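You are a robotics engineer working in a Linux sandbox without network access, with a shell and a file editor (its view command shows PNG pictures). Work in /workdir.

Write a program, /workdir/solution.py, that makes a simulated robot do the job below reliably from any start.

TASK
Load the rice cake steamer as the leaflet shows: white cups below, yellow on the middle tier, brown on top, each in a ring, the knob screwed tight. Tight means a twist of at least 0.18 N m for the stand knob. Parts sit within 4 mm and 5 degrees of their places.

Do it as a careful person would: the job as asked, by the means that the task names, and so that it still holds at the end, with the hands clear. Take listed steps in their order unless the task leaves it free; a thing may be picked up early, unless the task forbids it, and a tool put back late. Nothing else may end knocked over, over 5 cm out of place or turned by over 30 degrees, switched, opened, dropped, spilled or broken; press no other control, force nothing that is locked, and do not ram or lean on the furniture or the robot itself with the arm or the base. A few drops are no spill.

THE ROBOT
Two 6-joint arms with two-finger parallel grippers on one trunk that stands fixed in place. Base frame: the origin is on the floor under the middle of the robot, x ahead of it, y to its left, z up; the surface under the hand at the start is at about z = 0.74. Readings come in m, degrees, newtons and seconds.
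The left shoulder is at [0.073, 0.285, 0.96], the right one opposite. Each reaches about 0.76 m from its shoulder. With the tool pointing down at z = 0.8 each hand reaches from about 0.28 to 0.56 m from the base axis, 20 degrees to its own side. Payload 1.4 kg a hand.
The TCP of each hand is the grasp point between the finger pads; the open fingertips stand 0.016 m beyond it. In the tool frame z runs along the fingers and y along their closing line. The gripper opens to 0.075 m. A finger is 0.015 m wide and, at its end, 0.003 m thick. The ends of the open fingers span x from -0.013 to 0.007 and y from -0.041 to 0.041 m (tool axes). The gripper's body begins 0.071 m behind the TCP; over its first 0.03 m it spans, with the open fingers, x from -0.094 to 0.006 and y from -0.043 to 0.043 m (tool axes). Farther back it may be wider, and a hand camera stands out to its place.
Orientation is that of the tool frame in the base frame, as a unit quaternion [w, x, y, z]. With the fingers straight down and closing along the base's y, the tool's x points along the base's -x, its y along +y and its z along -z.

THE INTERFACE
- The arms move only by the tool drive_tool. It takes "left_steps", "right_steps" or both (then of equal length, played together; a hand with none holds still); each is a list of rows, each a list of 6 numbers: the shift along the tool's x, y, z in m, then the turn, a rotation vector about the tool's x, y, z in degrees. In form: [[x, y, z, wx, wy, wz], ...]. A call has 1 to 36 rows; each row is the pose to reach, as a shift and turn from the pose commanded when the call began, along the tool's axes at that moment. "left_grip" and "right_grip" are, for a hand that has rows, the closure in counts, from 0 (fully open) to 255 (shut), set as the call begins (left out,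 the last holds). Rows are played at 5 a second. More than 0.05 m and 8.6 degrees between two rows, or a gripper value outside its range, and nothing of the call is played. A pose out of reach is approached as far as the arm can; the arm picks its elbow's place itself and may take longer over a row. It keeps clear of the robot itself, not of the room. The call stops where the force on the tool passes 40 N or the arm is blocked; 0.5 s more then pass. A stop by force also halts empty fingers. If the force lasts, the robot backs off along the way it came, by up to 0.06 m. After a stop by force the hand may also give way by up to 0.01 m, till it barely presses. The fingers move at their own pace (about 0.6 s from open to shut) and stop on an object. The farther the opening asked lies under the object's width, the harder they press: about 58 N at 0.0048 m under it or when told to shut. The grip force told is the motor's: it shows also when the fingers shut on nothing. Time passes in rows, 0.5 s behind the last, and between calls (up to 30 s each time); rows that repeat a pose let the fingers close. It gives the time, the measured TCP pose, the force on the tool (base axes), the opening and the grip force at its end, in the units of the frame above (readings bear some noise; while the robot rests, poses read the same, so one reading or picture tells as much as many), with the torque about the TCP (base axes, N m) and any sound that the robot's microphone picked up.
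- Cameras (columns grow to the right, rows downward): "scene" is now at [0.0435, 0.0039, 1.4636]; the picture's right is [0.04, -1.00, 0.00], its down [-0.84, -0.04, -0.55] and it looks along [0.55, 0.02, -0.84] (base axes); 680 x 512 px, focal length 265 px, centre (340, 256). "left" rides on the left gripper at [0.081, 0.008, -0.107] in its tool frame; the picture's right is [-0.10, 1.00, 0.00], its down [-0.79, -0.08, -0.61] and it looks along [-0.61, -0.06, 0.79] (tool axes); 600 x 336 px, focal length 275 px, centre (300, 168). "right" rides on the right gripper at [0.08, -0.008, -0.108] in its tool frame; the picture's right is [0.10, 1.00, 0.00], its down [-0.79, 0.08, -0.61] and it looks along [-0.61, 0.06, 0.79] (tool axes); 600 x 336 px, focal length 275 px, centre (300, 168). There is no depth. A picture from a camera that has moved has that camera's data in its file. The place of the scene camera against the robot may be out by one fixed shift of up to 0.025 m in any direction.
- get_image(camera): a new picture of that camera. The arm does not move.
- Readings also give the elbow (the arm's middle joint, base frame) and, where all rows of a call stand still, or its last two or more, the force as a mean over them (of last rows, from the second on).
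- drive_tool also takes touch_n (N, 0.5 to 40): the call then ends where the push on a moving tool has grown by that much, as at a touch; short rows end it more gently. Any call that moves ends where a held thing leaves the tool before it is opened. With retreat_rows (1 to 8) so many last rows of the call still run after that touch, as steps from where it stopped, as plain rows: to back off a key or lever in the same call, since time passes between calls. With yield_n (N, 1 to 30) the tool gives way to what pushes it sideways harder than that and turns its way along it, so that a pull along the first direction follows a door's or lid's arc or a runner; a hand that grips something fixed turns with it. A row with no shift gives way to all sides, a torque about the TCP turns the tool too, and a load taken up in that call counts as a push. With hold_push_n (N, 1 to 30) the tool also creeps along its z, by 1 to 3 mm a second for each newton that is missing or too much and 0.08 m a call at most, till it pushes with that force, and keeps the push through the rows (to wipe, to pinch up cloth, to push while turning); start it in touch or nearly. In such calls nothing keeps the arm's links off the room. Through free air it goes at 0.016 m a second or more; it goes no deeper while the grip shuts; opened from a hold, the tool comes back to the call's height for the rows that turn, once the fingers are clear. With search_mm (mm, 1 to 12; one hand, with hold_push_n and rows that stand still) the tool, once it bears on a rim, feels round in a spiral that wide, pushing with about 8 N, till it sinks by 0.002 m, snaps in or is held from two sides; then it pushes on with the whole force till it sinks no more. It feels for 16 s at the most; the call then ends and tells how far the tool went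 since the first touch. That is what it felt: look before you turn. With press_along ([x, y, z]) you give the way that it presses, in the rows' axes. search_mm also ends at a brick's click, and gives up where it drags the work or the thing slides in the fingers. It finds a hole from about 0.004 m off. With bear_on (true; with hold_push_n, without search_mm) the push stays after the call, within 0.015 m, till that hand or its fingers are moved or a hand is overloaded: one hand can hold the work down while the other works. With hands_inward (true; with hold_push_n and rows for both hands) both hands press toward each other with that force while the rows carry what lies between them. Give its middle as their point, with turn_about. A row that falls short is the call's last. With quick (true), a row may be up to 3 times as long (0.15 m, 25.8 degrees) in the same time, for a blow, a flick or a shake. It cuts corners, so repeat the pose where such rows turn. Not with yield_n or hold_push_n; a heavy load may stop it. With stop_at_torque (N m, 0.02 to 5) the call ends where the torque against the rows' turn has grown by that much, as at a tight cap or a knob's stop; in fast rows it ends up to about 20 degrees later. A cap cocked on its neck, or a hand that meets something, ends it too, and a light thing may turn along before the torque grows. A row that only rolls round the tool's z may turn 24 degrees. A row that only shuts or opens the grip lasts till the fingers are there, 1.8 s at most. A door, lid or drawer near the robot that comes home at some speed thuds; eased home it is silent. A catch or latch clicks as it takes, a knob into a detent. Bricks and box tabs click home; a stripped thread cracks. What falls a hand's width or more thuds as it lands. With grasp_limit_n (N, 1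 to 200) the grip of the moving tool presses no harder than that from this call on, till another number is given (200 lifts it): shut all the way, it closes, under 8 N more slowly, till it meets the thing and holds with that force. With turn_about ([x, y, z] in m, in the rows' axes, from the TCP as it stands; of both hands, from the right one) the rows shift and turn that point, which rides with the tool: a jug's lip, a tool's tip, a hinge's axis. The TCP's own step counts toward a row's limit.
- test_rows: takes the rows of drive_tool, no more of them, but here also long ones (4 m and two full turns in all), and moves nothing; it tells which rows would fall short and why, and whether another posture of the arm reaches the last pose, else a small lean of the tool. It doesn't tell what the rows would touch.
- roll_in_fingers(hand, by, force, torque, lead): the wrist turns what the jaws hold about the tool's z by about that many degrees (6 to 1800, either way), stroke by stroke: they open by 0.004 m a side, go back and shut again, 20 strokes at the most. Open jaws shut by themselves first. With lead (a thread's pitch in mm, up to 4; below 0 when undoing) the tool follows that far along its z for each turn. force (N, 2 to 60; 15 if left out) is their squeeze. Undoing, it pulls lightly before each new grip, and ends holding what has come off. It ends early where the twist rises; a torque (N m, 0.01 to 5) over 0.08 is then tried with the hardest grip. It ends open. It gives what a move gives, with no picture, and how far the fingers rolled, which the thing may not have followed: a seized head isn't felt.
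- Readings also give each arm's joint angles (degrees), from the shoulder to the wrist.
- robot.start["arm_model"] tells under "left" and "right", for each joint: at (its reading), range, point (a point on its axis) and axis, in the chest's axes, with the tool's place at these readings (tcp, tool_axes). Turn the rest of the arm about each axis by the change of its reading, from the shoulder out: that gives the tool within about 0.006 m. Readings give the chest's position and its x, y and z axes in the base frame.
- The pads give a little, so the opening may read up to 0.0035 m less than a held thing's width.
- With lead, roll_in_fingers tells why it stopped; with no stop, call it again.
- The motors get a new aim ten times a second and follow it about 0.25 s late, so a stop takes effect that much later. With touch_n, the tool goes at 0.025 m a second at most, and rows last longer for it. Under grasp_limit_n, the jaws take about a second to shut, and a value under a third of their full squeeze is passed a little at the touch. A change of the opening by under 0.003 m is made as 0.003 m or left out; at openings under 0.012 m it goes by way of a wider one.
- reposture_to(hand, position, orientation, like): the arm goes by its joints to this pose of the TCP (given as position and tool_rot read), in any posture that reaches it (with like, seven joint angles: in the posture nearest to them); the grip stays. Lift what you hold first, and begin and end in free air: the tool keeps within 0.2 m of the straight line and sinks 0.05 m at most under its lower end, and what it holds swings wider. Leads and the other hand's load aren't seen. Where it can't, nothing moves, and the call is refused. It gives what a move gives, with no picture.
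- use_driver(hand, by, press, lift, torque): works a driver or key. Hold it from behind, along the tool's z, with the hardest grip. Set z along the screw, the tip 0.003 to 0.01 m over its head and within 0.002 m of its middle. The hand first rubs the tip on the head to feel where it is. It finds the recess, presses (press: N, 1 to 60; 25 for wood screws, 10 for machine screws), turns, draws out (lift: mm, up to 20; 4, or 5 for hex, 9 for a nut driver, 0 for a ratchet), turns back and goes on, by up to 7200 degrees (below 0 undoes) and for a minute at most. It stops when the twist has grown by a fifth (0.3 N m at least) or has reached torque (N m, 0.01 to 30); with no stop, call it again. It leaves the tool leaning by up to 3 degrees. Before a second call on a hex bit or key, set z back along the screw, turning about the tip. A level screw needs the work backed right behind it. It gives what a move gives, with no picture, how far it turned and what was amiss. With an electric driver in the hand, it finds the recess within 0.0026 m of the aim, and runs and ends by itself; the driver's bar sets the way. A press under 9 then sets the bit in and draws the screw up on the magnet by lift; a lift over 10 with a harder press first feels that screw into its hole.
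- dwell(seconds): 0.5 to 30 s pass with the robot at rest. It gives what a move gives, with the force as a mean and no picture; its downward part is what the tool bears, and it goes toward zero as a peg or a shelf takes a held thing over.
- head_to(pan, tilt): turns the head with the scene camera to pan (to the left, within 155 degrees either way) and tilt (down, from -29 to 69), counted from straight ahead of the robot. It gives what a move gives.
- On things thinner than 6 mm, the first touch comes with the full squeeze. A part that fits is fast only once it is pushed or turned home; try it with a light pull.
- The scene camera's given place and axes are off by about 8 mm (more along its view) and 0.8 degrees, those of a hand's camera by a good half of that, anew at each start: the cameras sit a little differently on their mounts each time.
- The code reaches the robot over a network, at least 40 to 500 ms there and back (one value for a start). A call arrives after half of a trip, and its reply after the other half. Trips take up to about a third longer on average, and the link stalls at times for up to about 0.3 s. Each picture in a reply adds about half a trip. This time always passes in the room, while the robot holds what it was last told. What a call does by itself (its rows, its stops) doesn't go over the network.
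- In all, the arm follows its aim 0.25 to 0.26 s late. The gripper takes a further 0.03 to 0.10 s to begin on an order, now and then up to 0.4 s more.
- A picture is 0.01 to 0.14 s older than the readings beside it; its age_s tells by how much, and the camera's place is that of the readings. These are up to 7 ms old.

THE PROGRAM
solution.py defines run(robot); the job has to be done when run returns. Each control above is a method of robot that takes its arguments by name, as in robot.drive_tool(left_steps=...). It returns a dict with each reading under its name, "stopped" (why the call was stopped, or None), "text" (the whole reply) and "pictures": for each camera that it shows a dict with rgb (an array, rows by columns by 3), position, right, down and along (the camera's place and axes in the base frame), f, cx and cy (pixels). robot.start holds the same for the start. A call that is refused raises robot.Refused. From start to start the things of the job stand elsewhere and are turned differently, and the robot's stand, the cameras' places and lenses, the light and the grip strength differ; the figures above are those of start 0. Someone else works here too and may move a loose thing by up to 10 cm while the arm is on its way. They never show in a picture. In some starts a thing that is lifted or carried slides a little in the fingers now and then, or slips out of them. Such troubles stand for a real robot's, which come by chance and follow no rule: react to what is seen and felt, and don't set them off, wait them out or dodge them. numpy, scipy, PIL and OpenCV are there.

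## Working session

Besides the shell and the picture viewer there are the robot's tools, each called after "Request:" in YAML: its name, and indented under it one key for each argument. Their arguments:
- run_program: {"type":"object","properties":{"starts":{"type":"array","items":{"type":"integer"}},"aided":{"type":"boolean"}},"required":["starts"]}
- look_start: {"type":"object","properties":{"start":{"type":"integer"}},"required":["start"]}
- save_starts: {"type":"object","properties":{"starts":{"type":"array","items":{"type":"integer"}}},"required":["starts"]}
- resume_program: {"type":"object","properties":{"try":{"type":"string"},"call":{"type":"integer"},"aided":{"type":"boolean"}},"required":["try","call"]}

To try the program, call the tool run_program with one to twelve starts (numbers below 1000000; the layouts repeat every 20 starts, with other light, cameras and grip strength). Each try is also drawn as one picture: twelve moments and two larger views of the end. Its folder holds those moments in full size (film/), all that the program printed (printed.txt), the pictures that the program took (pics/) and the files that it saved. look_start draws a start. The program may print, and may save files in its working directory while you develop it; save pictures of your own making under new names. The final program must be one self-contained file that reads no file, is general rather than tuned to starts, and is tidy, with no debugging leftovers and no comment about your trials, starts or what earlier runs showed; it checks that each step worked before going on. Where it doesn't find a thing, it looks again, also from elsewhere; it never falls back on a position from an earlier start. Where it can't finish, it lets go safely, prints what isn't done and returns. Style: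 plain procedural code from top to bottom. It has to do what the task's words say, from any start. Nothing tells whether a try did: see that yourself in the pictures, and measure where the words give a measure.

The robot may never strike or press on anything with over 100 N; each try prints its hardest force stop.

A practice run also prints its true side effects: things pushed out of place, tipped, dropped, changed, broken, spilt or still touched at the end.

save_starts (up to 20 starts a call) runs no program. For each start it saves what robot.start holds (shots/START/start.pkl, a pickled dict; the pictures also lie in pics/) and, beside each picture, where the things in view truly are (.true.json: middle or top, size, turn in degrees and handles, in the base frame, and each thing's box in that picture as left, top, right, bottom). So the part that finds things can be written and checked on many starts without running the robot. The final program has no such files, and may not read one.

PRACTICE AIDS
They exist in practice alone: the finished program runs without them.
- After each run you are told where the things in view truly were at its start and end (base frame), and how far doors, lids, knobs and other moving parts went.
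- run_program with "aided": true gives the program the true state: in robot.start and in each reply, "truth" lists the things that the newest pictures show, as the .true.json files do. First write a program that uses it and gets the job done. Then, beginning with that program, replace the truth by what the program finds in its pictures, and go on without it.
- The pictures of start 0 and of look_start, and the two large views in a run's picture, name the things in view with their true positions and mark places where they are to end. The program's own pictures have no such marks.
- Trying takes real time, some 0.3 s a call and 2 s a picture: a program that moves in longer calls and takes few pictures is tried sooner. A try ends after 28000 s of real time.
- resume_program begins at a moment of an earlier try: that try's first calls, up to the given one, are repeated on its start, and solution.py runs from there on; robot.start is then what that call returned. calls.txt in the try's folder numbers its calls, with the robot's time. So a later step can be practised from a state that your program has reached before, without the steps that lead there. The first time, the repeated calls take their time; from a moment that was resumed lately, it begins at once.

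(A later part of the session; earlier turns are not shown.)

```bash
cd /workdir; cat parts/00_head.py parts/10_kin.py parts/20_cam.py parts/25_rims.py parts/30_space.py
```

```text
"""Load the rice cake steamer: white cups, tier, yellow cups, tier, brown cups, knob.

Lengths are in metres and angles in degrees. A pose is [x, y, z, heading, tilt, side]:
at zero angles the fingers point down and the hand's camera is on the robot's side.
"""
import cv2
import numpy as np
from scipy import ndimage
from scipy.optimize import least_squares, minimize
from scipy.spatial.transform import Rotation

# The robot.
HANDS = ("left", "right")
SHOULDER = {"left": np.array([0.06, 0.3, 0.96]), "right": np.array([0.06, -0.3, 0.96])}
UPPER_ARM, FOREARM, WRIST_LINK = 0.264, np.array([0.245, 0.0, 0.06]), 0.074
WRIST_TO_TCP = np.array([0.044, 0.0, 0.1664])
JOINT_LOW = np.array([-140.0, -85.0, 29.0, -86.0, -85.0, -116.0])
JOINT_HIGH = np.array([140.0, 115.0, 170.0, 86.0, 85.0, 116.0])
JOINT_FRICTION = np.array([0.42, 1.0, 0.85, 0.55, 0.75, 0.7])
JOINT_SOFTNESS = np.array([0.72, 0.85, 0.85, 4.6, 4.6, 4.6])
JOINT_GIVE = np.array([0.5, 0.06, 0.02, 0.06, 0.14, 0.1])
STRAIGHT_ELBOW, FULL_OPENING = 13.8, 0.075
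PARK = {"left": np.array([0.09, 0.51, 0.99, 80.0, 0.0, 0.0]),
        "right": np.array([0.25, -0.37, 0.99, -10.0, 0.0, 0.0])}
POLAR_SCALE = np.array([1, 0.007, 1, 0.002, 0.002, 0.002])
DOWN = np.diag([-1.0, 1.0, -1.0])
UP = np.array([0.0, 0.0, 1.0])

# The parts. A plate's heights count from its upper face.
TABLE_Z, MAT_Z = 0.74, 0.75
PLATE_R, PLATE_THICK, STAND_PLATE_H, TIER_PITCH = 0.0825, 0.003, 0.021, 0.042
SLEEVE_R, SLEEVE_H, POST_R, POST_TOP = 0.011, 0.039, 0.004, 0.909
RING_AT, RING_H = 0.052, 0.005
CUP_R, CUP_H, FOOT_R = 0.024, 0.028, 0.0188
KNOB_R, KNOB_H, KNOB_LEAD_IN, THREAD_PITCH = 0.015, 0.025, 0.0075, 0.00125
HOLES = np.array([[r * np.cos(np.radians(a + 90 * k)), r * np.sin(np.radians(a + 90 * k)), 0.0]
                  for k in range(4)
                  for r, a in ((0.030, 0), (0.044, 0), (0.058, 0), (0.070, 8), (0.070, -8))])
# Outlines: the rim's radius and half width, the side's two ends (radius, depth) and the side's weight.
OUTLINES = {"cup": (0.0232, 0.0008, (0.0221, 0.007), (0.0193, 0.025), 0.6),
            "knob": (0.0125, 0.0, (0.0147, 0.004), (0.0147, 0.016), 1.15)}
COLOURS = ("white", "yellow", "brown")
# The batters' tints, log(red / green) and log(green / blue), from pale with glare to full.
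TINTS = np.linspace([[0.0, 0.04], [0.12, 0.45], [0.27, 0.14]], [[0.12, 0.15], [0.26, 1.2], [0.57, 0.66]], 6)
HEIGHTS, WIDTHS = {"cup": CUP_H, "knob": KNOB_H, "tier": PLATE_THICK}, {"cup": 0.046, "knob": 0.028, "tier": 0.02}
WEIGHTS = {"cup": 0.4, "knob": 0.2, "tier": 3.0}
SURE, FAIR, FAINT = 0.46, 0.38, 0.27
LEANING, FALLEN = 12, 45

# Gripping.
GRIP_POINT, HOVER = np.array([-0.004, 0.0, 0.0]), 0.045
TILTS, HEADINGS = np.arange(-30, 41, 5.0), np.arange(-135, 136, 7.5)
OPENINGS = {"cup": 0.068, "knob": 0.052, "tier": 0.046}
GRIP_HEIGHTS = {"cup": 0.0, "knob": -0.007, "tier": 0.031}
GRIP_FORCES = {"cup": 30, "knob": 40, "tier": 200}

# The knob's last twist (N m, as read with the joints' friction in it) and the push that keeps the stand from spinning (N).
TWIST_AIM, TWIST_ENOUGH, TWIST_PRESS = 0.44, 0.33, 20

# The grid on which the table is mapped.
GRID = 0.002
GRID_X, GRID_Y = np.arange(0.12, 0.9, GRID), np.arange(-0.6, 0.86, GRID)


# ---------------------------------------------------------------- geometry

def turn(axis, angle):
    """Rotations about the x, y or z axis (0, 1, 2)."""
    c, s = np.cos(np.radians(angle)), np.sin(np.radians(angle))
    R = np.zeros(np.shape(angle) + (3, 3))
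    i, j = (axis + 1) % 3, (axis + 2) % 3
    R[..., axis, axis] = 1
    R[..., i, i] = R[..., j, j] = c
    R[..., j, i], R[..., i, j] = s, -s
    return R


def from_rotvec(w):
    return cv2.Rodrigues(np.radians(np.asarray(w, float)))[0]


def to_rotvec(R):
    return Rotation.from_matrix(R).as_rotvec(degrees=True)


def wrap(angle, period=360.0):
    return (angle + period / 2) % period - period / 2


def bearing(v):
    return np.degrees(np.arctan2(v[..., 1], v[..., 0]))


def lean(R):
    """The angle between a thing's own axis and the vertical."""
    return float(np.degrees(np.arccos(np.clip(R[2, 2], -1, 1))))


def flat_distance(a, b):
    return float(np.hypot(a[0] - b[0], a[1] - b[1]))


def axes_of(pose):
    return turn(2, pose[..., 3]) @ turn(1, -pose[..., 4]) @ turn(0, pose[..., 5]) @ DOWN


def pose_of(p, R):
    M = R @ DOWN
    angles = np.stack([np.arctan2(M[..., 1, 0], M[..., 0, 0]), np.arcsin(np.clip(M[..., 2, 0], -1, 1)),
                       np.arctan2(M[..., 2, 1], M[..., 2, 2])], -1)
    return np.concatenate([np.broadcast_to(p, angles.shape), np.degrees(angles)], -1)


def raised(pose, height):
    return pose + np.array([0, 0, height, 0, 0, 0])


def forward(hand, q):
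    """The TCP's place and axes at the joint angles q."""
    swing, upper = turn(2, q[..., 0]), turn(1, q[..., 1])
    fore, link = turn(1, q[..., 1] + q[..., 2] - 90), turn(1, q[..., 1] + q[..., 2] + q[..., 3] - 180)
    wrist = np.array([0.02, 0, 0]) + upper @ (UP * UPPER_ARM) + fore @ FOREARM - link @ (UP * WRIST_LINK)
    R = swing @ link @ turn(0, q[..., 4]) @ turn(2, q[..., 5]) @ DOWN
    return SHOULDER[hand] + (swing @ wrist[..., None])[..., 0] + R @ WRIST_TO_TCP, R


def inverse(hand, p, R):
    """The joint angles for a place and axes; out of reach, the elbow comes out straight."""
    wrist = p - R @ WRIST_TO_TCP - SHOULDER[hand]
    swing = bearing(wrist)
    M = turn(2, -swing) @ R @ DOWN
    pitch = np.arctan2(M[..., 0, 2], M[..., 2, 2])
    r = np.hypot(wrist[..., 0], wrist[..., 1]) - 0.02 + WRIST_LINK * np.sin(pitch)
    z = wrist[..., 2] + WRIST_LINK * np.cos(pitch)
    fore = np.linalg.norm(FOREARM)
    bend = np.arccos(np.clip((r * r + z * z - UPPER_ARM ** 2 - fore ** 2) / (2 * UPPER_ARM * fore), -1, 1))
    shoulder = np.arctan2(r, z) - np.arctan2(fore * np.sin(bend), UPPER_ARM + fore * np.cos(bend))
    elbow = bend + np.arctan2(FOREARM[2], FOREARM[0])
    return np.degrees(np.stack([np.radians(swing), shoulder, elbow, pitch + np.pi - shoulder - elbow,
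                                -np.arcsin(np.clip(M[..., 1, 2], -1, 1)),
                                np.arctan2(M[..., 1, 0], M[..., 1, 1])], -1))


def joint_error(errors, q):
    """How far the links stand from what the motors read: fixed offsets and sag under gravity."""
    sag = np.zeros(np.shape(q))
    sag[..., 1] = errors[6] * (np.sin(np.radians(q[..., 1])) - 0.3)
    sag[..., 3] = errors[7] * np.sin(np.radians(q[..., 1] + q[..., 2] + q[..., 3]))
    return errors[:6] + sag


def real_forward(hand, errors, q):
    """As forward, with the joints' errors and the tilt and shift of the arm's foot."""
    p, R = forward(hand, q + joint_error(errors, q))
    foot = from_rotvec([*errors[8:10], 0])
    return SHOULDER[hand] + errors[10:13] + (p - SHOULDER[hand]) @ foot.T, foot @ R


def true_place(arm, q=None):
    return real_forward(arm["hand"], arm["errors"], arm["q"] if q is None else q)


def true_pose(arm):
    return pose_of(*true_place(arm))


def joints_for(arm, pose):
    """The joint angles that bring the real hand to a pose."""
    hand, errors = arm["hand"], arm["errors"]
    foot = from_rotvec([*errors[8:10], 0])
    q = inverse(hand, SHOULDER[hand] + (pose[..., :3] - SHOULDER[hand] - errors[10:13]) @ foot, foot.T @ axes_of(pose))
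    return q - joint_error(errors, q - joint_error(errors, q))


def joint_room(arm, poses):
    """For each pose, the least distance of any joint from its limits, at the motors or at the links."""
    motors, links = [np.minimum(q - JOINT_LOW, JOINT_HIGH - q).min(-1)
                     for q in (joints_for(arm, poses), inverse(arm["hand"], poses[..., :3], axes_of(poses)))]
    return np.minimum(motors, links + 2)


# ---------------------------------------------------------------- pictures

def make_view(picture):
    u, _, vt = np.linalg.svd(np.array([picture["right"], picture["down"], picture["along"]], float).T)
    return {"rgb": picture["rgb"].astype(np.float32), "p": np.array(picture["position"], float), "R": u @ vt,
            "f": picture["f"], "c": np.array([picture["cx"] - 0.5, picture["cy"] - 0.5])}


def project(view, points):
    q = (np.asarray(points) - view["p"]) @ view["R"]
    return view["f"] * q[..., :2] / np.maximum(q[..., 2:], 1e-3) + view["c"]


def onto_plane(view, pixels, point, normal=UP):
    d = (np.asarray(pixels, float) - view["c"]) / view["f"]
    d = np.concatenate([d, np.ones(d.shape[:-1] + (1,))], -1) @ view["R"].T
    return view["p"] + d * (np.dot(point - view["p"], normal) / (d @ normal))[..., None]


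def sample(image, pixels):
    """The image at sub-pixel places (rows, columns, 2); zero outside it."""
    pixels = pixels.astype(np.float32)
    return cv2.remap(image, pixels[..., 0], pixels[..., 1], cv2.INTER_LINEAR, borderValue=0)


def warmth(rgb):
    """Red against blue: below zero on the mat, near zero on steel, above it on wood and batter."""
    return np.log((rgb[..., 0] + 6) / (rgb[..., 2] + 6))


def disc(radius):
    return cv2.getStructuringElement(cv2.MORPH_ELLIPSE, (2 * radius + 1, 2 * radius + 1))


def dark_spots(view, p, R, half):
    """Spots the size of a steam hole on the plane (p, R): their places on it and their pixels."""
    step = 0.0006
    g = np.arange(-half, half, step)
    X, Y = np.meshgrid(g, g)
    grey = sample(view["rgb"].mean(2) + 4, project(view, p + X[..., None] * R[:, 0] + Y[..., None] * R[:, 1]))
    inside = cv2.erode((grey > 0).astype(np.uint8), disc(7), borderValue=0) > 0
    soft = cv2.GaussianBlur(grey, (0, 0), 1.2)
    dip = cv2.GaussianBlur(1 - soft / np.maximum(cv2.morphologyEx(soft, cv2.MORPH_CLOSE, disc(8)), 1), (0, 0), 2)
    peaks = (dip == cv2.dilate(dip, disc(5))) & (dip > 0.08) & inside
    yy, xx = np.mgrid[-9:10, -9:10]
    rr = np.hypot(xx, yy)
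    around = (rr > 7) & (rr < 9.5)
    slope = np.linalg.pinv(np.c_[np.ones(around.sum()), xx[around], yy[around]])
    spots = []
    for y, x in np.argwhere(peaks[9:-9, 9:-9]) + 9:
        patch = soft[y - 9:y + 10, x - 9:x + 10]
        k = slope @ patch[around]
        dark = 1 - patch / np.maximum(k[0] + k[1] * xx + k[2] * yy, 1)
        depth = dark[rr < 2.5].mean()
        if depth > 0.1 and np.percentile(dark[around], 92) < 0.5 * depth:
            weight = np.clip(dark - 0.4 * depth, 0, 0.5 * depth) * (rr < 7.5)
            spots.append(np.array([g[x], g[y]]) + step * np.array([(weight * xx).sum(), (weight * yy).sum()]) / weight.sum())
    spots = np.array(spots).reshape(-1, 2)
    return spots, project(view, p + spots @ R[:, :2].T)


def pixel_slopes(view, p, R, points):
    """The pixels of a thing's points, and how they change with its shift and turn (radians)."""
    arms = points @ R.T
    q = (arms + p - view["p"]) @ view["R"]
    D = np.zeros((len(points), 2, 3))
    D[:, 0, 0] = D[:, 1, 1] = 1
    D[:, :, 2] = -q[:, :2] / q[:, 2:]
    D = (D * (view["f"] / q[:, 2])[:, None, None]) @ view["R"].T
    return view["f"] * q[:, :2] / q[:, 2:] + view["c"], np.concatenate([D, np.cross(arms[:, None, :], D)], 2)


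def belief_rows(p, R, belief):
    """Least-squares rows that hold a thing near the place and axis that it is believed to have."""
    axis, spread, tilt = R[:, 2], np.broadcast_to(belief["spread"], 3), np.radians(belief["tilt"])
    rows = np.zeros((6, 6))
    rows[:3, :3] = np.diag(1 / spread)
    rows[3:, 3:] = (np.eye(3) - np.outer(axis, axis)) / tilt + np.outer(axis, axis)
    return rows, np.r_[(belief["p"] - p) / spread, np.cross(axis, belief["R"][:, 2]) / tilt]


def fit_holes(view, spots, pairs, p, R, belief):
    """The plate's pose, and its covariance, from pairs {hole: spot}."""
    noise = 0.2
    for step in range(6):
        pixels, slopes = pixel_slopes(view, p, R, HOLES[list(pairs)])
        miss = (spots[list(pairs.values())] - pixels) / noise
        weight = 1 / np.sqrt(1 + (miss ** 2).sum(1) / 4 * (step > 2))
        rows, rest = belief_rows(p, R, belief)
        A = np.vstack([(slopes * weight[:, None, None]).reshape(-1, 6) / noise, rows])
        cov = np.linalg.inv(A.T @ A)
        change = cov @ A.T @ np.r_[(miss * weight[:, None]).ravel(), rest]
        p, R = p + change[:3], from_rotvec(np.degrees(change[3:])) @ R
    return p, R, cov


def grow_match(view, spots, pairs, p, R, belief):
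    """Add holes to a match, those first whose pixels are best foretold."""
    for _ in range(8):
        p, R, cov = fit_holes(view, spots, pairs, p, R, belief)
        pixels, slopes = pixel_slopes(view, p, R, HOLES)
        doubt = slopes @ cov @ slopes.transpose(0, 2, 1) + 0.09 * np.eye(2)
        miss = spots[None] - pixels[:, None]
        far = np.einsum("hsi,hij,hsj->hs", miss, np.linalg.inv(doubt), miss)
        fitting = [h for h in np.argsort(np.linalg.det(doubt)) if far[h].min() < 12]
        fresh = [h for h in fitting if h not in pairs][:max(2, len(pairs) // 2)]
        grown = {h: int(far[h].argmin()) for h in fitting if h in pairs or h in fresh}
        if grown == pairs:
            break
        pairs = grown
        if len(pairs) < 3:
            break
    return pairs, p, R, cov


def find_plate(view, p, R=np.eye(3), reach=0.05, spread=0.03, tilt=5.0, least=7):
    """The pose of a plate within reach of p, from the pattern of its steam holes, or None."""
    belief = {"p": p, "R": R, "spread": spread, "tilt": tilt}
    places, spots = dark_spots(view, p, R, 0.08 + reach)
    if len(places) < least:
        return None
    at, holes = places @ [1, 1j], HOLES[:, :2] @ [1, 1j]
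    guesses = []
    for h, k in ((0, 1), (1, 2), (0, 2), (2, 3), (2, 4), (3, 4), (0, 5)):
        scale = (at[None] - at[:, None]) / (holes[k] - holes[h])
        middle = at[:, None] - scale * holes[h]
        for a, b in np.argwhere((abs(abs(scale) - 1) < 0.06 + tilt / 20) & (abs(middle) < reach)):
            miss = abs(middle[a, b] + scale[a, b] * holes[:, None] - at[None]).min(1)
            guesses.append((-np.exp(-miss / 0.003).sum(), {h: a, k: b}, middle[a, b], np.angle(scale[a, b], deg=True)))
    best = ({},)
    for _, pairs, middle, yaw in sorted(guesses, key=lambda guess: guess[0])[:12]:
        match = grow_match(view, spots, pairs, p + R[:, :2] @ [middle.real, middle.imag], R @ turn(2, yaw), belief)
        best = max(best, match, key=lambda m: len(m[0]))
        if len(best[0]) >= 10:
            break
    if len(best[0]) < min(least, 5):
        return None
    places, spots = dark_spots(view, best[1], best[2], 0.082)
    gaps = np.linalg.norm(HOLES[:, None, :2] - places[None], axis=2)
    pairs = {h: int(gaps[h].argmin()) for h in range(len(HOLES)) if len(places) and gaps[h].min() < 0.001}
    if len(pairs) < 3:
        return None
    pairs, p, found, cov = grow_match(view, spots, pairs, best[1], best[2], belief)
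    if len(pairs) < least:
        return None
    quarter = 90 * np.round(bearing((R.T @ found)[:, 0]) / 90)
    return {"p": p, "R": found @ turn(2, -quarter), "cov": cov, "holes": len(pairs)}


def finger_outline():
    """Points on the open fingers' outline in tool axes, with the picture's side that is outside."""
< truncated lines 333-370 >
...p.hypot(cv2.dilate(sharp, disc(1)), 0.025)
        gx, gy = fine
        field = np.dstack([(gx * gx - gy * gy).sum(2), 2 * (gx * gy).sum(2)]) * (sharp / size ** 2)[..., None]
        view["edges"] = field, 1.5 * cv2.GaussianBlur(field, (0, 0), 1.8)
    return view["edges"]


def edge_marks(view, point, along, half, soft):
    """How well the picture shows lines of some half width at points (camera axes) that run along given ways.

    Gives a mark for each point and the length that its way has in the picture.
    """
    depth = np.maximum(point[2], 0.02)
    u, v = point[:2] / depth
    nx, ny = along[1] - v * along[2], u * along[2] - along[0]
    length = np.hypot(nx, ny) + 1e-9
    nx, ny, half = nx / length, ny / length, np.maximum(view["f"] * half / depth, 0.5)
    u, v = view["f"] * u + view["c"][0], view["f"] * v + view["c"][1]
    edge = sum(sample(edge_fields(view)[int(soft)], np.dstack([u + side * half * nx, v + side * half * ny])) for side in (-1, 1))
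    return (edge[..., 0] * (nx * nx - ny * ny) + edge[..., 1] * 2 * nx * ny) / 2, length


def rim_frames(view, centres, axes):
    """Round things in the camera's axes: their centres and axes, the radius across the view and the one that points away."""
    c = ((centres - view["p"]) @ view["R"]).astype(np.float32)
    n = np.broadcast_to(axes @ view["R"], c.shape).astype(np.float32)
    a = np.cross(c + np.float32([1e-4, 0, 0]), n)
    a /= np.linalg.norm(a, axis=1)[:, None]
    return [x.T[..., None] for x in (c, n, a, np.cross(n, a))]


def outline_marks(view, kind, centres, axes, soft=False, spokes=48):
    """How well the picture shows a cup or the knob with its top at each of these centres: its rim and its sides."""
    if kind == "fallen":
        return fallen_marks(view, centres, axes, soft, spokes // 2)
    radius, half, (upper, first), (lower, last), weight = OUTLINES[kind]
    c, n, a, b = rim_frames(view, centres, axes)
    width = np.clip(-(n * c).sum(0) / np.linalg.norm(c, axis=0), 0.1, 1)
    angle = (np.arange(spokes, dtype=np.float32) + 0.5) * 2 * np.pi / spokes
    angle = np.arctan2(np.sqrt(width) * np.sin(angle), np.cos(angle))
    cos, sin = np.cos(angle), np.sin(angle)
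    rim = edge_marks(view, c + radius * (cos * a + sin * b), cos * b - sin * a, half, soft)[0].mean(1)
    side, down = np.repeat(np.float32([-1, 1]), 5), np.tile(np.linspace(0, 1, 5, dtype=np.float32), 2)
    slant = side * a * (lower - upper) - n * (last - first)
    wall = edge_marks(view, c + side * a * upper - n * first + down * slant, slant, 0, soft)[0].mean(1)
    return rim + np.clip(weight - width[:, 0], 0, 0.35) * (wall - rim)


def fallen_marks(view, centres, axes, soft, spokes):
    """How well the picture shows all that is in sight of a lying cup's rim, foot and sides."""
    c, n, a, b = rim_frames(view, centres, axes)
    facing, share = (n * c).sum(0), (np.arange(spokes, dtype=np.float32) + 0.5) / spokes
    limb = np.arccos(np.clip((facing * (CUP_R - FOOT_R) / CUP_H - CUP_R) / ((b * c).sum(0) + 1e-6), -1, 1))
    parts = []
    for radius, depth, hidden in ((CUP_R - 0.0004, 0, limb * (facing > 0)), (FOOT_R, CUP_H, limb * (facing < CUP_H))):
        angle = hidden + 2 * (np.pi - hidden) * share
        parts.append(edge_marks(view, c - depth * n + radius * (np.cos(angle) * b + np.sin(angle) * a),
                                radius * 2 * (np.pi - hidden) * (np.cos(angle) * a - np.sin(angle) * b), 0, soft))
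    for side in (-1, 1):
        out = np.cos(limb) * b + side * np.sin(limb) * a
        slant = out * (FOOT_R - CUP_R + 0.001) - n * CUP_H
        parts.append(edge_marks(view, c + out * (CUP_R - 0.001) + share * slant, 1.5 * slant * np.sin(limb), 0, soft))
    marks, lengths = np.array(parts).transpose(1, 0, 2, 3)
    return np.minimum((marks * lengths).sum((0, 2)) / lengths.sum((0, 2)), marks[0].mean(1) + 0.08)


def axes_along(axis):
    """The axes of a thing that leans so that its own vertical is this axis."""
    pivot = np.cross(UP, axis)
    return from_rotvec(pivot / (np.linalg.norm(pivot) + 1e-12) * np.degrees(np.arccos(np.clip(axis[2], -1, 1))))


def fit_outline(view, kind, p, R, spread, tilt):
    """The pose of a cup or the knob near a believed one that best fits the picture, with its mark."""
    rng, scale = np.random.default_rng(0), np.r_[np.broadcast_to(spread, 3), [np.radians(tilt)] * 2]
    outline = "fallen" if kind == "cup" and lean(R) > FALLEN else kind

    def poses(x):
        axes = R[:, 2] + (x * scale)[:, 3:] @ R[:, :2].T
        return p + (x * scale)[:, :3], axes / np.linalg.norm(axes, axis=1)[:, None]

    x = rng.normal(size=(3000, 5)) * rng.choice([0.3, 1.0], (3000, 1))
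    for step in range(22):
        soft = step < 3 and np.linalg.norm(p - view["p"]) < 0.5
        doubt = 0.012 * np.log1p(6 * x ** 2).sum(1) + 0.05 * np.maximum(abs(x) - 2.5, 0).sum(1)
        x = x[np.argsort(doubt - outline_marks(view, outline, *poses(x), soft))[:80 - 3 * step]]
        a, b, c = x[rng.integers(len(x), size=(3, 350))]
        x = np.vstack([x, a + rng.uniform(0.1, 0.7, (350, 1)) * (b - c) + 0.2 * 0.85 ** step * rng.normal(size=a.shape)])
    centres, axes = poses(x[:1])
    return {"kind": kind, "p": centres[0], "R": axes_along(axes[0]), "mark": outline_marks(view, outline, centres, axes)[0]}


# ---------------------------------------------------------------- free space

def hand_points(hand, opening):
    """Points on the surface of the fingers, gripper and camera, in tool axes."""
    half, points = opening / 2, []
    for z in np.linspace(0.016, -0.056, 10):
        back = np.interp(z, [-0.06, -0.02, 0, 0.016], [-0.075, -0.033, -0.019, -0.011])
        thick = np.interp(z, [-0.06, -0.045, -0.012, 0.016], [0.024, 0.021, 0.007, 0.003])
        points += [(x, s * (half + thick), z) for s in (-1, 1) for x in np.linspace(back, 0.007, int((0.007 - back) / 0.01) + 2)]
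        points += [(x, s * half, z) for s in (-1, 1) for x in (back, 0.007)]
    for z, wide, step in ((-0.062, max(half + 0.024, 0.05), 0.01), (-0.08, 0.05, 0.02), (-0.1, 0.05, 0.02)):
        xs, ys = np.linspace(-0.094, 0.007, int(0.1 / step) + 1), np.linspace(-wide, wide, int(0.1 / step) + 1)
        points += [(x, y, z) for x in xs for y in ys if z > -0.07 or x in xs[[0, -1]] or abs(y) == wide]
    points += [(-0.044 + 0.032 * np.cos(a), 0.032 * np.sin(a), z)
               for a in np.linspace(0, 2 * np.pi, 10, endpoint=False) for z in (-0.125, -0.15)]
    side = 0.008 if hand == "left" else -0.008
    cube = np.stack(np.meshgrid(*[[-0.017, 0, 0.017]] * 3), -1).reshape(-1, 3) @ turn(1, -37.6).T
    bracket = [(x, side * x / 0.08 + y, -0.115 - 0.2 * (0.08 - x)) for x in np.arange(-0.01, 0.08, 0.012) for y in (-0.007, 0.007)]
    return np.vstack([points, cube + [0.088, side, -0.116], bracket])


def circle(radius, z, count):
    a = np.linspace(0, 2 * np.pi, count, endpoint=False)
    return np.c_[radius * np.cos(a), radius * np.sin(a), np.full(count, z)]


def body_points(arm, opening=None):
    """The hand's points and those of what it holds."""
    points = hand_points(arm["hand"], arm["opening"] if opening is None else opening)
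    held = arm["held"]
    if held is None:
        return points
    shape = {"cup": np.vstack([circle(CUP_R, 0, 12), circle(0.019, -CUP_H, 12)]),
             "knob": np.vstack([circle(KNOB_R, 0, 8), circle(0.01, -KNOB_H, 8)]),
             "tier": np.vstack([circle(r, -PLATE_THICK, int(r * 450)) for r in np.linspace(0.006, PLATE_R, 7)])}[held["kind"]]
    return np.vstack([points, held["p"] + shape @ held["R"].T])


def ring_place(job, ring):
    return job["top"]["p"] + job["top"]["R"] @ turn(2, 45 + 90 * ring) @ [RING_AT, 0, 0]


def from_front(job, points):
    """How far points lie behind the mat's front edge, which is close to the table's."""
    way, edge = job["front"]
    return ((points[..., 0] + 1j * points[..., 1]) / way).real - edge


def middle_of(thing):
    return thing["p"] - HEIGHTS[thing["kind"]] / 2 * thing["R"][:, 2]


def obstacles(job, skip=None):
    """What stands on the table, as upright cylinders (x, y, radius, top)."""
    plate = job["top"]["p"]
    found = [(*plate[:2], PLATE_R, plate[2] + RING_H), (*plate[:2], SLEEVE_R, plate[2] + SLEEVE_H),
             (*plate[:2], POST_R, POST_TOP)]
    found += [(*ring_place(job, ring)[:2], CUP_R, plate[2] + CUP_H) for ring in job["filled"]]
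    for thing in job["things"]:
        (x, y, z), slope = middle_of(thing), np.sin(np.radians(lean(thing["R"])))
        top = z + abs(thing["p"][2] - z)
        if thing["kind"] == "tier":
            found.append((x, y, PLATE_R, top + RING_H + PLATE_R * slope))
        if thing is not skip:
            found.append({"cup": (x, y, CUP_R + 0.004 * slope, top + CUP_R * slope),
                          "knob": (x, y, KNOB_R, top), "tier": (x, y, SLEEVE_R, top + SLEEVE_H)}[thing["kind"]])
    return np.array(found + job["clutter"])


def clearance(job, arm, poses, points, cylinders):
    """For each pose, the least gap between the given points (or the wrist's motor) and the room."""
    R = axes_of(poses)
    q = inverse(arm["hand"], poses[:, :3], R)
    link = turn(2, q[:, 0]) @ turn(1, q[:, 1] + q[:, 2] + q[:, 3] - 180)
    motor = np.array([(x, y, z) for x in (0.04, 0.06, 0.085) for y, z in ((-0.03, 0), (-0.02, -0.025), (0, -0.033), (0.02, -0.025), (0.03, 0))])
    cloud = np.concatenate([points @ R.transpose(0, 2, 1),
                            motor @ link.transpose(0, 2, 1) - (R @ WRIST_TO_TCP)[:, None]], 1) + poses[:, None, :3]
    x, y, z = cloud.astype(np.float32).transpose(2, 0, 1)
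    back = job["back"][np.clip((y - GRID_Y[0]) / GRID, 0, len(GRID_Y) - 1).astype(int)]
    gap = np.minimum.reduce([z - MAT_Z + 0.006, np.maximum(x - 0.17, z - 0.865), y - job["wall"],
                             0.866 * (back - x) + 0.5 * (z - TABLE_Z)]).min(1)
    for cx, cy, radius, top in cylinders:
        near = np.hypot(poses[:, 0] - cx, poses[:, 1] - cy) < radius + 0.22
        near &= z.min(1) < top + 0.04
        if near.any():
            out, over = np.hypot(x[near] - cx, y[near] - cy) - radius, z[near] - top
            apart = np.where((out > 0) & (over > 0), np.hypot(out, over), np.maximum(out, over))
            gap[near] = np.minimum(gap[near], apart.min(1))
    return np.minimum(gap, 0.04)


def to_polar(hand, pose):
    offset = pose[:3] - SHOULDER[hand]
    return np.array([np.hypot(*offset[:2]), bearing(offset), pose[2], wrap(pose[3] - bearing(offset)), pose[4], pose[5]])


def from_polar(hand, polar):
    r, a = polar[..., 0], np.radians(polar[..., 1])
    return np.stack([SHOULDER[hand][0] + r * np.cos(a), SHOULDER[hand][1] + r * np.sin(a), polar[..., 2],
                     polar[..., 1] + polar[..., 3], polar[..., 4], polar[..., 5]], -1)


def leg_length(a, b):
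    """The way between two polar poses, with a turn of 7 degrees counted as 0.04 m."""
    d = b - a
    shift = np.linalg.norm([d[0], np.radians(d[1]) * max(a[0], b[0]), d[2]])
    return max(shift, np.linalg.norm([d[1] + d[3], d[4], d[5]]) * 0.04 / 7)


def grow_route(start, end, low, high, free_share, rng):
    """Grow two random trees, from the start and from the end, till they meet; give the corners between, or None."""
    trees = [([start], [None]), ([end], [None])]
    for step in range(700):
        nodes = trees[step % 2][0]
        target = rng.uniform(low, high)
        if rng.random() < 0.5:
            target = np.clip(nodes[rng.integers(len(nodes))] + rng.normal(size=6) * 0.04 / POLAR_SCALE * (rng.random(6) < 0.5), low, high)
        for joining, (nodes, parents) in enumerate((trees[step % 2], trees[1 - step % 2])):
            near = np.linalg.norm((nodes - target) * POLAR_SCALE, axis=1).argmin()
            share = free_share(nodes[near], target)
            if share < 0.1:
                break
            target = nodes[near] + (1 if share == 1 else 0.7 * share) * (target - nodes[near])
            nodes.append(target)
            parents.append(near)
            if joining and share == 1:
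                halves = [[len(nodes) - 1] for nodes, _ in trees]
                for half, (_, parents) in zip(halves, trees):
                    while half[-1]:
                        half.append(parents[half[-1]])
                return [trees[0][0][i] for i in halves[0][::-1]] + [trees[1][0][i] for i in halves[1][1:]]
    return None


def shorten(route, free_share, rng):
    """Drop corners from a route, and pull the others toward the line between their neighbours."""
    for _ in range(5):
        i = 0
        while i < len(route) - 2:
            reach = next((j for j in range(len(route) - 1, i + 1, -1) if free_share(route[i], route[j]) == 1), i + 1)
            route, i = route[:i + 1] + route[reach:], i + 1
        for i in list(range(1, len(route) - 1)) * 5:
            between = route[i - 1] + rng.uniform(0.2, 0.8) * (route[i + 1] - route[i - 1])
            corner = route[i] + rng.uniform(0.2, 1) * (between - route[i]) * (rng.random(6) < 0.5)
            if free_share(route[i - 1], corner) == free_share(corner, route[i + 1]) == 1:
                route[i] = corner
    return route


def plan_route(job, arm, goal):
    """The corners (polar poses) of a short route that keeps clear of everything, and a load well over the table; or None."""
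    hand, points, cylinders = arm["hand"], body_points(arm), obstacles(job)
    start, end = to_polar(hand, true_pose(arm)), to_polar(hand, goal)
    ends = from_polar(hand, np.array([start, end]))
    end_gaps, end_room = clearance(job, arm, ends, points, cylinders), joint_room(arm, ends)

    def free_share(a, b):
        poses = from_polar(hand, np.linspace(a, b, int(np.linalg.norm((b - a) * POLAR_SCALE) / 0.01) + 2)[1:])
        away = np.linalg.norm(poses[:, None, :3] - ends[:, :3], axis=2) + 0.001 * abs(wrap(poses[:, None, 3] - ends[:, 3]))
        needed = np.minimum((np.minimum(end_gaps - 0.002, 0.01) + 10 * margin * np.maximum(away - 0.03, 0)).min(1), margin)
        free = joint_room(arm, poses) > np.minimum((end_room - 0.5 + 20 * away).min(1), 1)
        if arm["held"] is not None:
            free &= from_front(job, poses) > np.minimum((from_front(job, ends) - 0.015 + 0.3 * np.minimum(away, 0.2)).min(1), inward)
        free &= clearance(job, arm, poses, points, cylinders) >= needed
        return 1 if free.all() else free.argmin() / len(free)

    slant = 15 * (arm["held"] is None)
    low = np.minimum(np.minimum(start, end) - [0.12, 20, 0.01, 45, slant, 0], [0.3, 180, 2, 180, 90, 90])
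    high = np.maximum(np.maximum(start, end) + [0.03, 20, 0.05, 45, slant, 0], [0, -180, 1.0, -180, -90, -90])
    rng = np.random.default_rng(int(arm["reply"]["time_s"] * 10))
    for margin, inward in ((0.022, 0.1), (0.015, 0.07), (0.015, 0.03), (0.009, -1)):
        route = [start, end] if free_share(start, end) == 1 else grow_route(start, end, np.maximum(low, [0.2] + [-180] * 5), high, free_share, rng)
        if route is not None:
            return shorten(route, free_share, rng)
    return None
```

```bash
cd /workdir; sed -n 140,181p parts/20_cam.py; sed -n 1,25p parts/25_rims.py; cat parts/40_move.py
```

```text
    pairs = {h: int(gaps[h].argmin()) for h in range(len(HOLES)) if len(places) and gaps[h].min() < 0.001}
    if len(pairs) < 3:
        return None
    pairs, p, found, cov = grow_match(view, spots, pairs, best[1], best[2], belief)
    if len(pairs) < least:
        return None
    quarter = 90 * np.round(bearing((R.T @ found)[:, 0]) / 90)
    return {"p": p, "R": found @ turn(2, -quarter), "cov": cov, "holes": len(pairs)}


def finger_outline():
    """Points on the open fingers' outline in tool axes, with the picture's side that is outside."""
    z = np.linspace(-0.024, 0.013, 20)
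    back = np.c_[np.interp(z, [-0.024, 0, 0.01, 0.014], [-0.033, -0.018, -0.0098, -0.0062]), np.full(20, 0.0375), z]
    z = np.linspace(-0.044, 0.013, 20)
    front = np.c_[np.full(20, 0.0065), np.interp(z, [-0.045, -0.012, 0.004, 0.016], [0.0587, 0.0447, 0.0417, 0.0396]), z]
    one = np.vstack([back, front, np.tile([0.0055, 0.0388, 0.016], (5, 1))])
    outward = np.repeat([[-1.0, 0.0], [1.0, 0.0], [0.0, -1.0]], [20, 20, 5], axis=0)
    return np.vstack([one, one * [1, -1, 1]]), np.vstack([outward, outward * [-1, 1]])


def find_mount(arm, views):
    """Where the hand's camera really sits on its mount, from the fingers' outline in its pictures."""
    image = cv2.GaussianBlur(np.mean([np.log(v["rgb"].mean(2) + 20) for v in views], 0), (0, 0), 0.6)
    points, outward = finger_outline()
    place, axes = arm["told_mount"]

    def contrast(shifts, twist, gap):
        view = dict(views[0], p=place, R=from_rotvec(twist) @ axes)
        pixels = project(view, points - shifts[:, None])
        step = sample(image, pixels + gap * outward) - sample(image, pixels - gap * outward)
        return np.tanh(step / 0.6).mean(1)

    across, along = np.arange(-0.012, 0.0125, 0.001), np.arange(-0.024, 0.025, 0.002)
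    shifts = np.stack(np.meshgrid(across, across, along), -1).reshape(-1, 3) @ axes.T
    start = shifts[contrast(shifts, np.zeros(3), 2.0).argmax()]
    fit = minimize(lambda x: 0.002 * (x[3:] ** 2).sum() - contrast(x[None, :3] / 1000, x[3:], 0.9)[0],
                   np.r_[start * 1000, 0, 0, 0], method="Nelder-Mead",
                   options={"initial_simplex": np.r_[start * 1000, 0, 0, 0] + np.vstack([np.zeros(6), np.diag([1, 1, 1, .3, .3, .3])])})
    return np.r_[fit.x[:3] / 1000, fit.x[3:]], -fit.fun


def edge_fields(view):
    """The picture's sharp colour edges as doubled-angle vectors, weak ones raised: as they are, and softened."""
    if "edges" not in view:
        fine, broad = [[cv2.Scharr(cv2.GaussianBlur(np.sqrt(view["rgb"] / view["rgb"].mean() + 0.05), (0, 0), blur),
                                   cv2.CV_32F, i, 1 - i, scale=1 / 32) for i in (1, 0)] for blur in (0.5, 2.5)]
        size, broad_size = [np.sqrt((gx * gx + gy * gy).sum(2)) + 1e-6 for gx, gy in (fine, broad)]
        sharp = np.maximum(size - 0.8 * broad_size, 0)
        sharp /= np.hypot(cv2.dilate(sharp, disc(1)), 0.025)
        gx, gy = fine
        field = np.dstack([(gx * gx - gy * gy).sum(2), 2 * (gx * gy).sum(2)]) * (sharp / size ** 2)[..., None]
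        view["edges"] = field, 1.5 * cv2.GaussianBlur(field, (0, 0), 1.8)
    return view["edges"]


def edge_marks(view, point, along, half, soft):
    """How well the picture shows lines of some half width at points (camera axes) that run along given ways.

    Gives a mark for each point and the length that its way has in the picture.
    """
    depth = np.maximum(point[2], 0.02)
    u, v = point[:2] / depth
    nx, ny = along[1] - v * along[2], u * along[2] - along[0]
    length = np.hypot(nx, ny) + 1e-9
    nx, ny, half = nx / length, ny / length, np.maximum(view["f"] * half / depth, 0.5)
    u, v = view["f"] * u + view["c"][0], view["f"] * v + view["c"][1]
# ---------------------------------------------------------------- moving

def read_place(reply, hand):
    w, x, y, z = reply[hand + "_tool_rot"]
    return np.array(reply[hand + "_position"]), Rotation.from_quat([x, y, z, w]).as_matrix()


def read_joints(reply, hand):
    """The motors' angles, refined by the finer reading of the TCP's place."""
    p, R = read_place(reply, hand)
    q = np.array(reply[hand + "_joint angles"])[[0, 1, 3, 4, 5, 6]] * [1, 1, 1, 1, -1, -1] + [0, 0, 0, 0, 90, 0]
    if hand == "left":
        q *= [-1, 1, 1, 1, -1, -1]
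    places = forward(hand, q + np.vstack([np.zeros(6), 0.01 * np.eye(6)]))[0]
    slopes = (places[1:] - places[0]).T / 0.01
    return q + slopes.T @ np.linalg.solve(slopes @ slopes.T + 1e-6 * np.eye(3), p - places[0])


def new_arm(start, hand):
    q = read_joints(start, hand)
    p, R = forward(hand, q)
    view = make_view(start["pictures"][hand])
    mount = R.T @ (view["p"] - p), R.T @ view["R"]
    return {"hand": hand, "q": q, "aim": q, "aim_known": False, "errors": np.zeros(13), "told_mount": mount,
            "mount": mount, "lag": np.array([-JOINT_FRICTION, JOINT_FRICTION]), "opening": FULL_OPENING,
            "nudge": 0.8 * np.array([-JOINT_FRICTION, JOINT_FRICTION]), "held": None, "reply": start}


def take_readings(job, reply):
    for hand, arm in job["arms"].items():
        q = read_joints(reply, hand)
        arm["aim"] = arm["aim"] if arm["aim_known"] else q
        arm.update(q=q - JOINT_GIVE * (arm["aim"] - q), opening=reply[hand + "_opening"], reply=reply)


def drive(job, arm, aims, opening=None, **options):
    """Play motor aims as rows. False where the robot cut the call short."""
    hand, aims = arm["hand"], list(aims)
    if opening is not None:
        options[hand + "_grip"] = int(np.clip(round(255 * (1 - opening / FULL_OPENING)), 0, 255))
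    while aims:
        p0, R0 = forward(hand, arm["aim"])
        rows, last = [np.zeros(6)], arm["aim"]
        while aims and len(rows) <= 36 and np.linalg.norm(rows[-1][3:]) < 100:
            for share in (1, 0.5, 0.25, 0.1, 0.02):
                aim = last + share * (aims[0] - last)
                p, R = forward(hand, aim)
                row = np.r_[R0.T @ (p - p0), to_rotvec(R0.T @ R)]
                if np.linalg.norm((row - rows[-1])[:3]) < 0.049 and np.linalg.norm((row - rows[-1])[3:]) < 8.5:
                    break
            if share == 1:
                aims.pop(0)
            rows.append(row)
            last = aim
        reply = job["robot"].drive_tool(**{hand + "_steps": np.array(rows[1:]).tolist()}, **options)
        cut_short = reply["stopped"] or "as far as the arm can" in reply["text"]
        arm.update(aim=last, aim_known=arm["aim_known"] and not cut_short)
        take_readings(job, reply)
        if cut_short:
            return False
    return True


def reset_aim(job, arm):
    """In free air, set the motors' aim to a known value."""
    q = np.clip(arm["q"], JOINT_LOW, JOINT_HIGH)
    p, R = forward(arm["hand"], q)
    x, y, z, w = Rotation.from_matrix(R).as_quat().tolist()
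    try:
        reply = job["robot"].reposture_to(hand=arm["hand"], position=p.tolist(), orientation=[w, x, y, z])
    except job["robot"].Refused:
        return
    arm.update(aim=q, aim_known=not reply["stopped"])
    take_readings(job, reply)


def point_slopes(arm, point, q):
    """Where a point of the tool is, and how it moves with each joint."""
    p, R = true_place(arm, q + np.vstack([np.zeros(6), 0.01 * np.eye(6)]))
    places = p + R @ point
    return places[0], (places[1:] - places[0]) / 0.01


def bearing_aim(arm, q):
    """The motor aims that bear the held thing, or press it down, at the angles q, friction aside."""
    held = arm["held"]
    if held is None:
        return q.copy()
    lift = WEIGHTS[held["kind"]] - held.get("press", 0)
    return q + JOINT_SOFTNESS * lift * np.degrees(point_slopes(arm, held["p"], q)[1][:, 2])


def paced(arm, path):
    """Add rows to a path where the elbow is nearly straight: there the links catch up with the motors only slowly."""
    path = np.vstack([arm["q"], path])
    links = inverse(arm["hand"], *true_place(arm, path))
    bend = np.maximum(np.minimum(path[:, 2], links[:, 2]) - STRAIGHT_ELBOW, 10)
    change = abs(np.diff(links - path, axis=0)).max(1) + abs(np.diff(4.5 / np.sin(np.radians(bend))))
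    rows = np.r_[0, np.cumsum(np.maximum(change, 1))]
    times = np.linspace(0, rows[-1], int(rows[-1] + 1.7))[1:]
    return np.stack([np.interp(times, rows, angles) for angles in path.T], 1)


def follow(job, arm, path, opening=None, **options):
    """Follow motor angles, leading each joint by the lag that its friction causes."""
    path = paced(arm, path)
    steps = np.diff(np.vstack([arm["q"], path]), axis=0)
    lead, aims = np.clip(arm["aim"] - bearing_aim(arm, arm["q"]), *arm["lag"]), []
    for q, step in zip(path, steps):
        lead = np.clip(lead + 6 * step, *arm["lag"])
        aims.append(np.clip(bearing_aim(arm, q) + lead, JOINT_LOW - 1.5, JOINT_HIGH + 1.5))
    done = drive(job, arm, aims + aims[-1:] * 2, opening, **options)
    if done and arm["aim_known"] and arm["held"] is None and np.linalg.norm(steps.sum(0)) > 25:
        lag = np.clip(arm["aim"] - arm["q"], -2.5 * JOINT_FRICTION, 2.5 * JOINT_FRICTION)
        for side, sign in enumerate((-1, 1)):
            slid = (sign * steps[-3:].sum(0) > 0.5) & (sign * lag > 0)
            arm["lag"][side, slid] += 0.25 * (lag - arm["lag"][side])[slid]
    return done


def eased(start, end, rows):
    """Rows from start to end that begin and end gently."""
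    pace = np.minimum(np.minimum(np.arange(rows) + 0.7, rows - np.arange(rows) - 0.6), 2.5)
    return start + (np.cumsum(pace) / pace.sum())[:, None] * (end - start)


def travel(job, arm, goal, opening=None):
    """Go to a pose by a clear route, once the other arm is out of the way."""
    other = job["arms"]["left" if arm["hand"] == "right" else "right"]
    if goal is not PARK[arm["hand"]] and not park(job, other):
        return False
    if not arm["aim_known"]:
        reset_aim(job, arm)
    route = plan_route(job, arm, goal)
    if route is None:
        return False
    stride = 0.042 if arm["held"] is None else 0.032
    legs = [eased(a, b, int(leg_length(a, b) / stride + 2.8)) for a, b in zip(route, route[1:]) if leg_length(a, b) > 0.001]
    polar = np.vstack(legs + [route[-1]])
    return follow(job, arm, joints_for(arm, from_polar(arm["hand"], polar)), opening)


def straight(job, arm, goal, stride=0.012, opening=None):
    """Go to a nearby pose in a straight line."""
    start = true_pose(arm)
    goal = np.r_[goal[:3], start[3] + wrap(goal[3] - start[3]), goal[4:]]
    rows = int(max(np.linalg.norm(goal[:3] - start[:3]) / stride, np.linalg.norm(goal[3:] - start[3:]) / 5) + 2.5)
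    return follow(job, arm, joints_for(arm, eased(start, goal, rows)), opening)


def slack(arm):
    """The motor aims that leave every joint where it is, in the middle of its friction."""
    return bearing_aim(arm, arm["q"]) + arm["lag"].mean(0)


def landing(arm, point, q, z):
    """Where a point of the tool comes down to the height z if the shoulder alone lowers the arm."""
    place, slopes = point_slopes(arm, point, q)
    return place if z is None else place + slopes[1] * (z - place[2]) / slopes[1, 2]


def swung_up(arm, pose, height):
    """The pose from which the shoulder alone lowers the arm by this height to a given pose."""
    q = joints_for(arm, pose)
    q[1] += height / point_slopes(arm, GRIP_POINT, q)[1][1, 2]
    return pose_of(*true_place(arm, q))


def trim(job, arm, point, target, tolerance, sinking=False):
    """Bring a point of the tool over a target with the two wrist joints, each with a run-up against its friction."""
    for attempt in range(10):
        here, *moved = [landing(arm, point, arm["q"] + 0.1 * step, target[2] if sinking else None)[:2]
                        for step in np.vstack([np.zeros(6), np.eye(6)[3:5]])]
        if flat_distance(here, target) < tolerance * (1 + attempt // 3 / 2):
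            return True
        slopes = (np.array(moved) - here) / 0.1
        change = np.linalg.solve(slopes.T, target[:2] - here)
        if abs(change).max() > 4.5:
            return False
        joints = 3 + np.flatnonzero(abs(change) * np.linalg.norm(slopes, axis=1) > tolerance / 2)
        way, goal = np.sign(change[joints - 3]), arm["q"][joints] + change[joints - 3]
        side, back, final = (way > 0).astype(int), slack(arm), slack(arm)
        aim = bearing_aim(arm, arm["q"])[joints] + change[joints - 3]
        back[joints], final[joints] = aim - 1.3 * way + arm["lag"][1 - side, joints], aim + arm["nudge"][side, joints]
        if not drive(job, arm, [back] * 2 + [final] * 3):
            return False
        arm["nudge"][side, joints] += 0.6 * np.clip(goal - arm["q"][joints], -0.7, 0.7)
    return False


def sink(job, arm, point, z, beyond=0.8):
    """Lower the arm by its shoulder alone till a point of the tool is at the height z or rests on something."""
    for push in (beyond, beyond + 1.0):
        place, slopes = point_slopes(arm, point, arm["q"])
        start, shoulder = slack(arm), bearing_aim(arm, arm["q"])[1]
        start[1] = max(arm["aim"][1], shoulder + 0.7 * arm["lag"][1, 1])
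        end = np.r_[start[0], shoulder + (z - place[2]) / slopes[1, 2] + arm["lag"][1, 1] + push, start[2:]]
        if not drive(job, arm, list(np.linspace(start, end, 6)) + [end]) or point_slopes(arm, point, arm["q"])[0][2] < z + 0.002:
            break
    return point_slopes(arm, point, arm["q"])[0]


def settle(job, arm):
    """Wait till the arm is at rest."""
    for _ in range(5):
        before = true_place(arm)[0]
        take_readings(job, job["robot"].dwell(seconds=0.5))
        if np.linalg.norm(true_place(arm)[0] - before) < 0.0003:
            break


def look(job, arm):
    """A picture from the resting hand's camera, placed where that camera really is."""
    settle(job, arm)
    view = make_view(job["robot"].get_image(camera=arm["hand"])["pictures"][arm["hand"]])
    p, R = true_place(arm)
    return dict(view, p=p + R @ arm["mount"][0], R=R @ arm["mount"][1], q=arm["q"])


def look_from_head(job):
    view = make_view(job["robot"].get_image(camera="scene")["pictures"]["scene"])
    return dict(view, p=view["p"] + job["head_error"][:3], R=from_rotvec(job["head_error"][3:]) @ view["R"])


def park(job, arm):
    return np.linalg.norm(true_pose(arm)[:3] - PARK[arm["hand"]][:3]) < 0.03 or travel(job, arm, PARK[arm["hand"]])
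```

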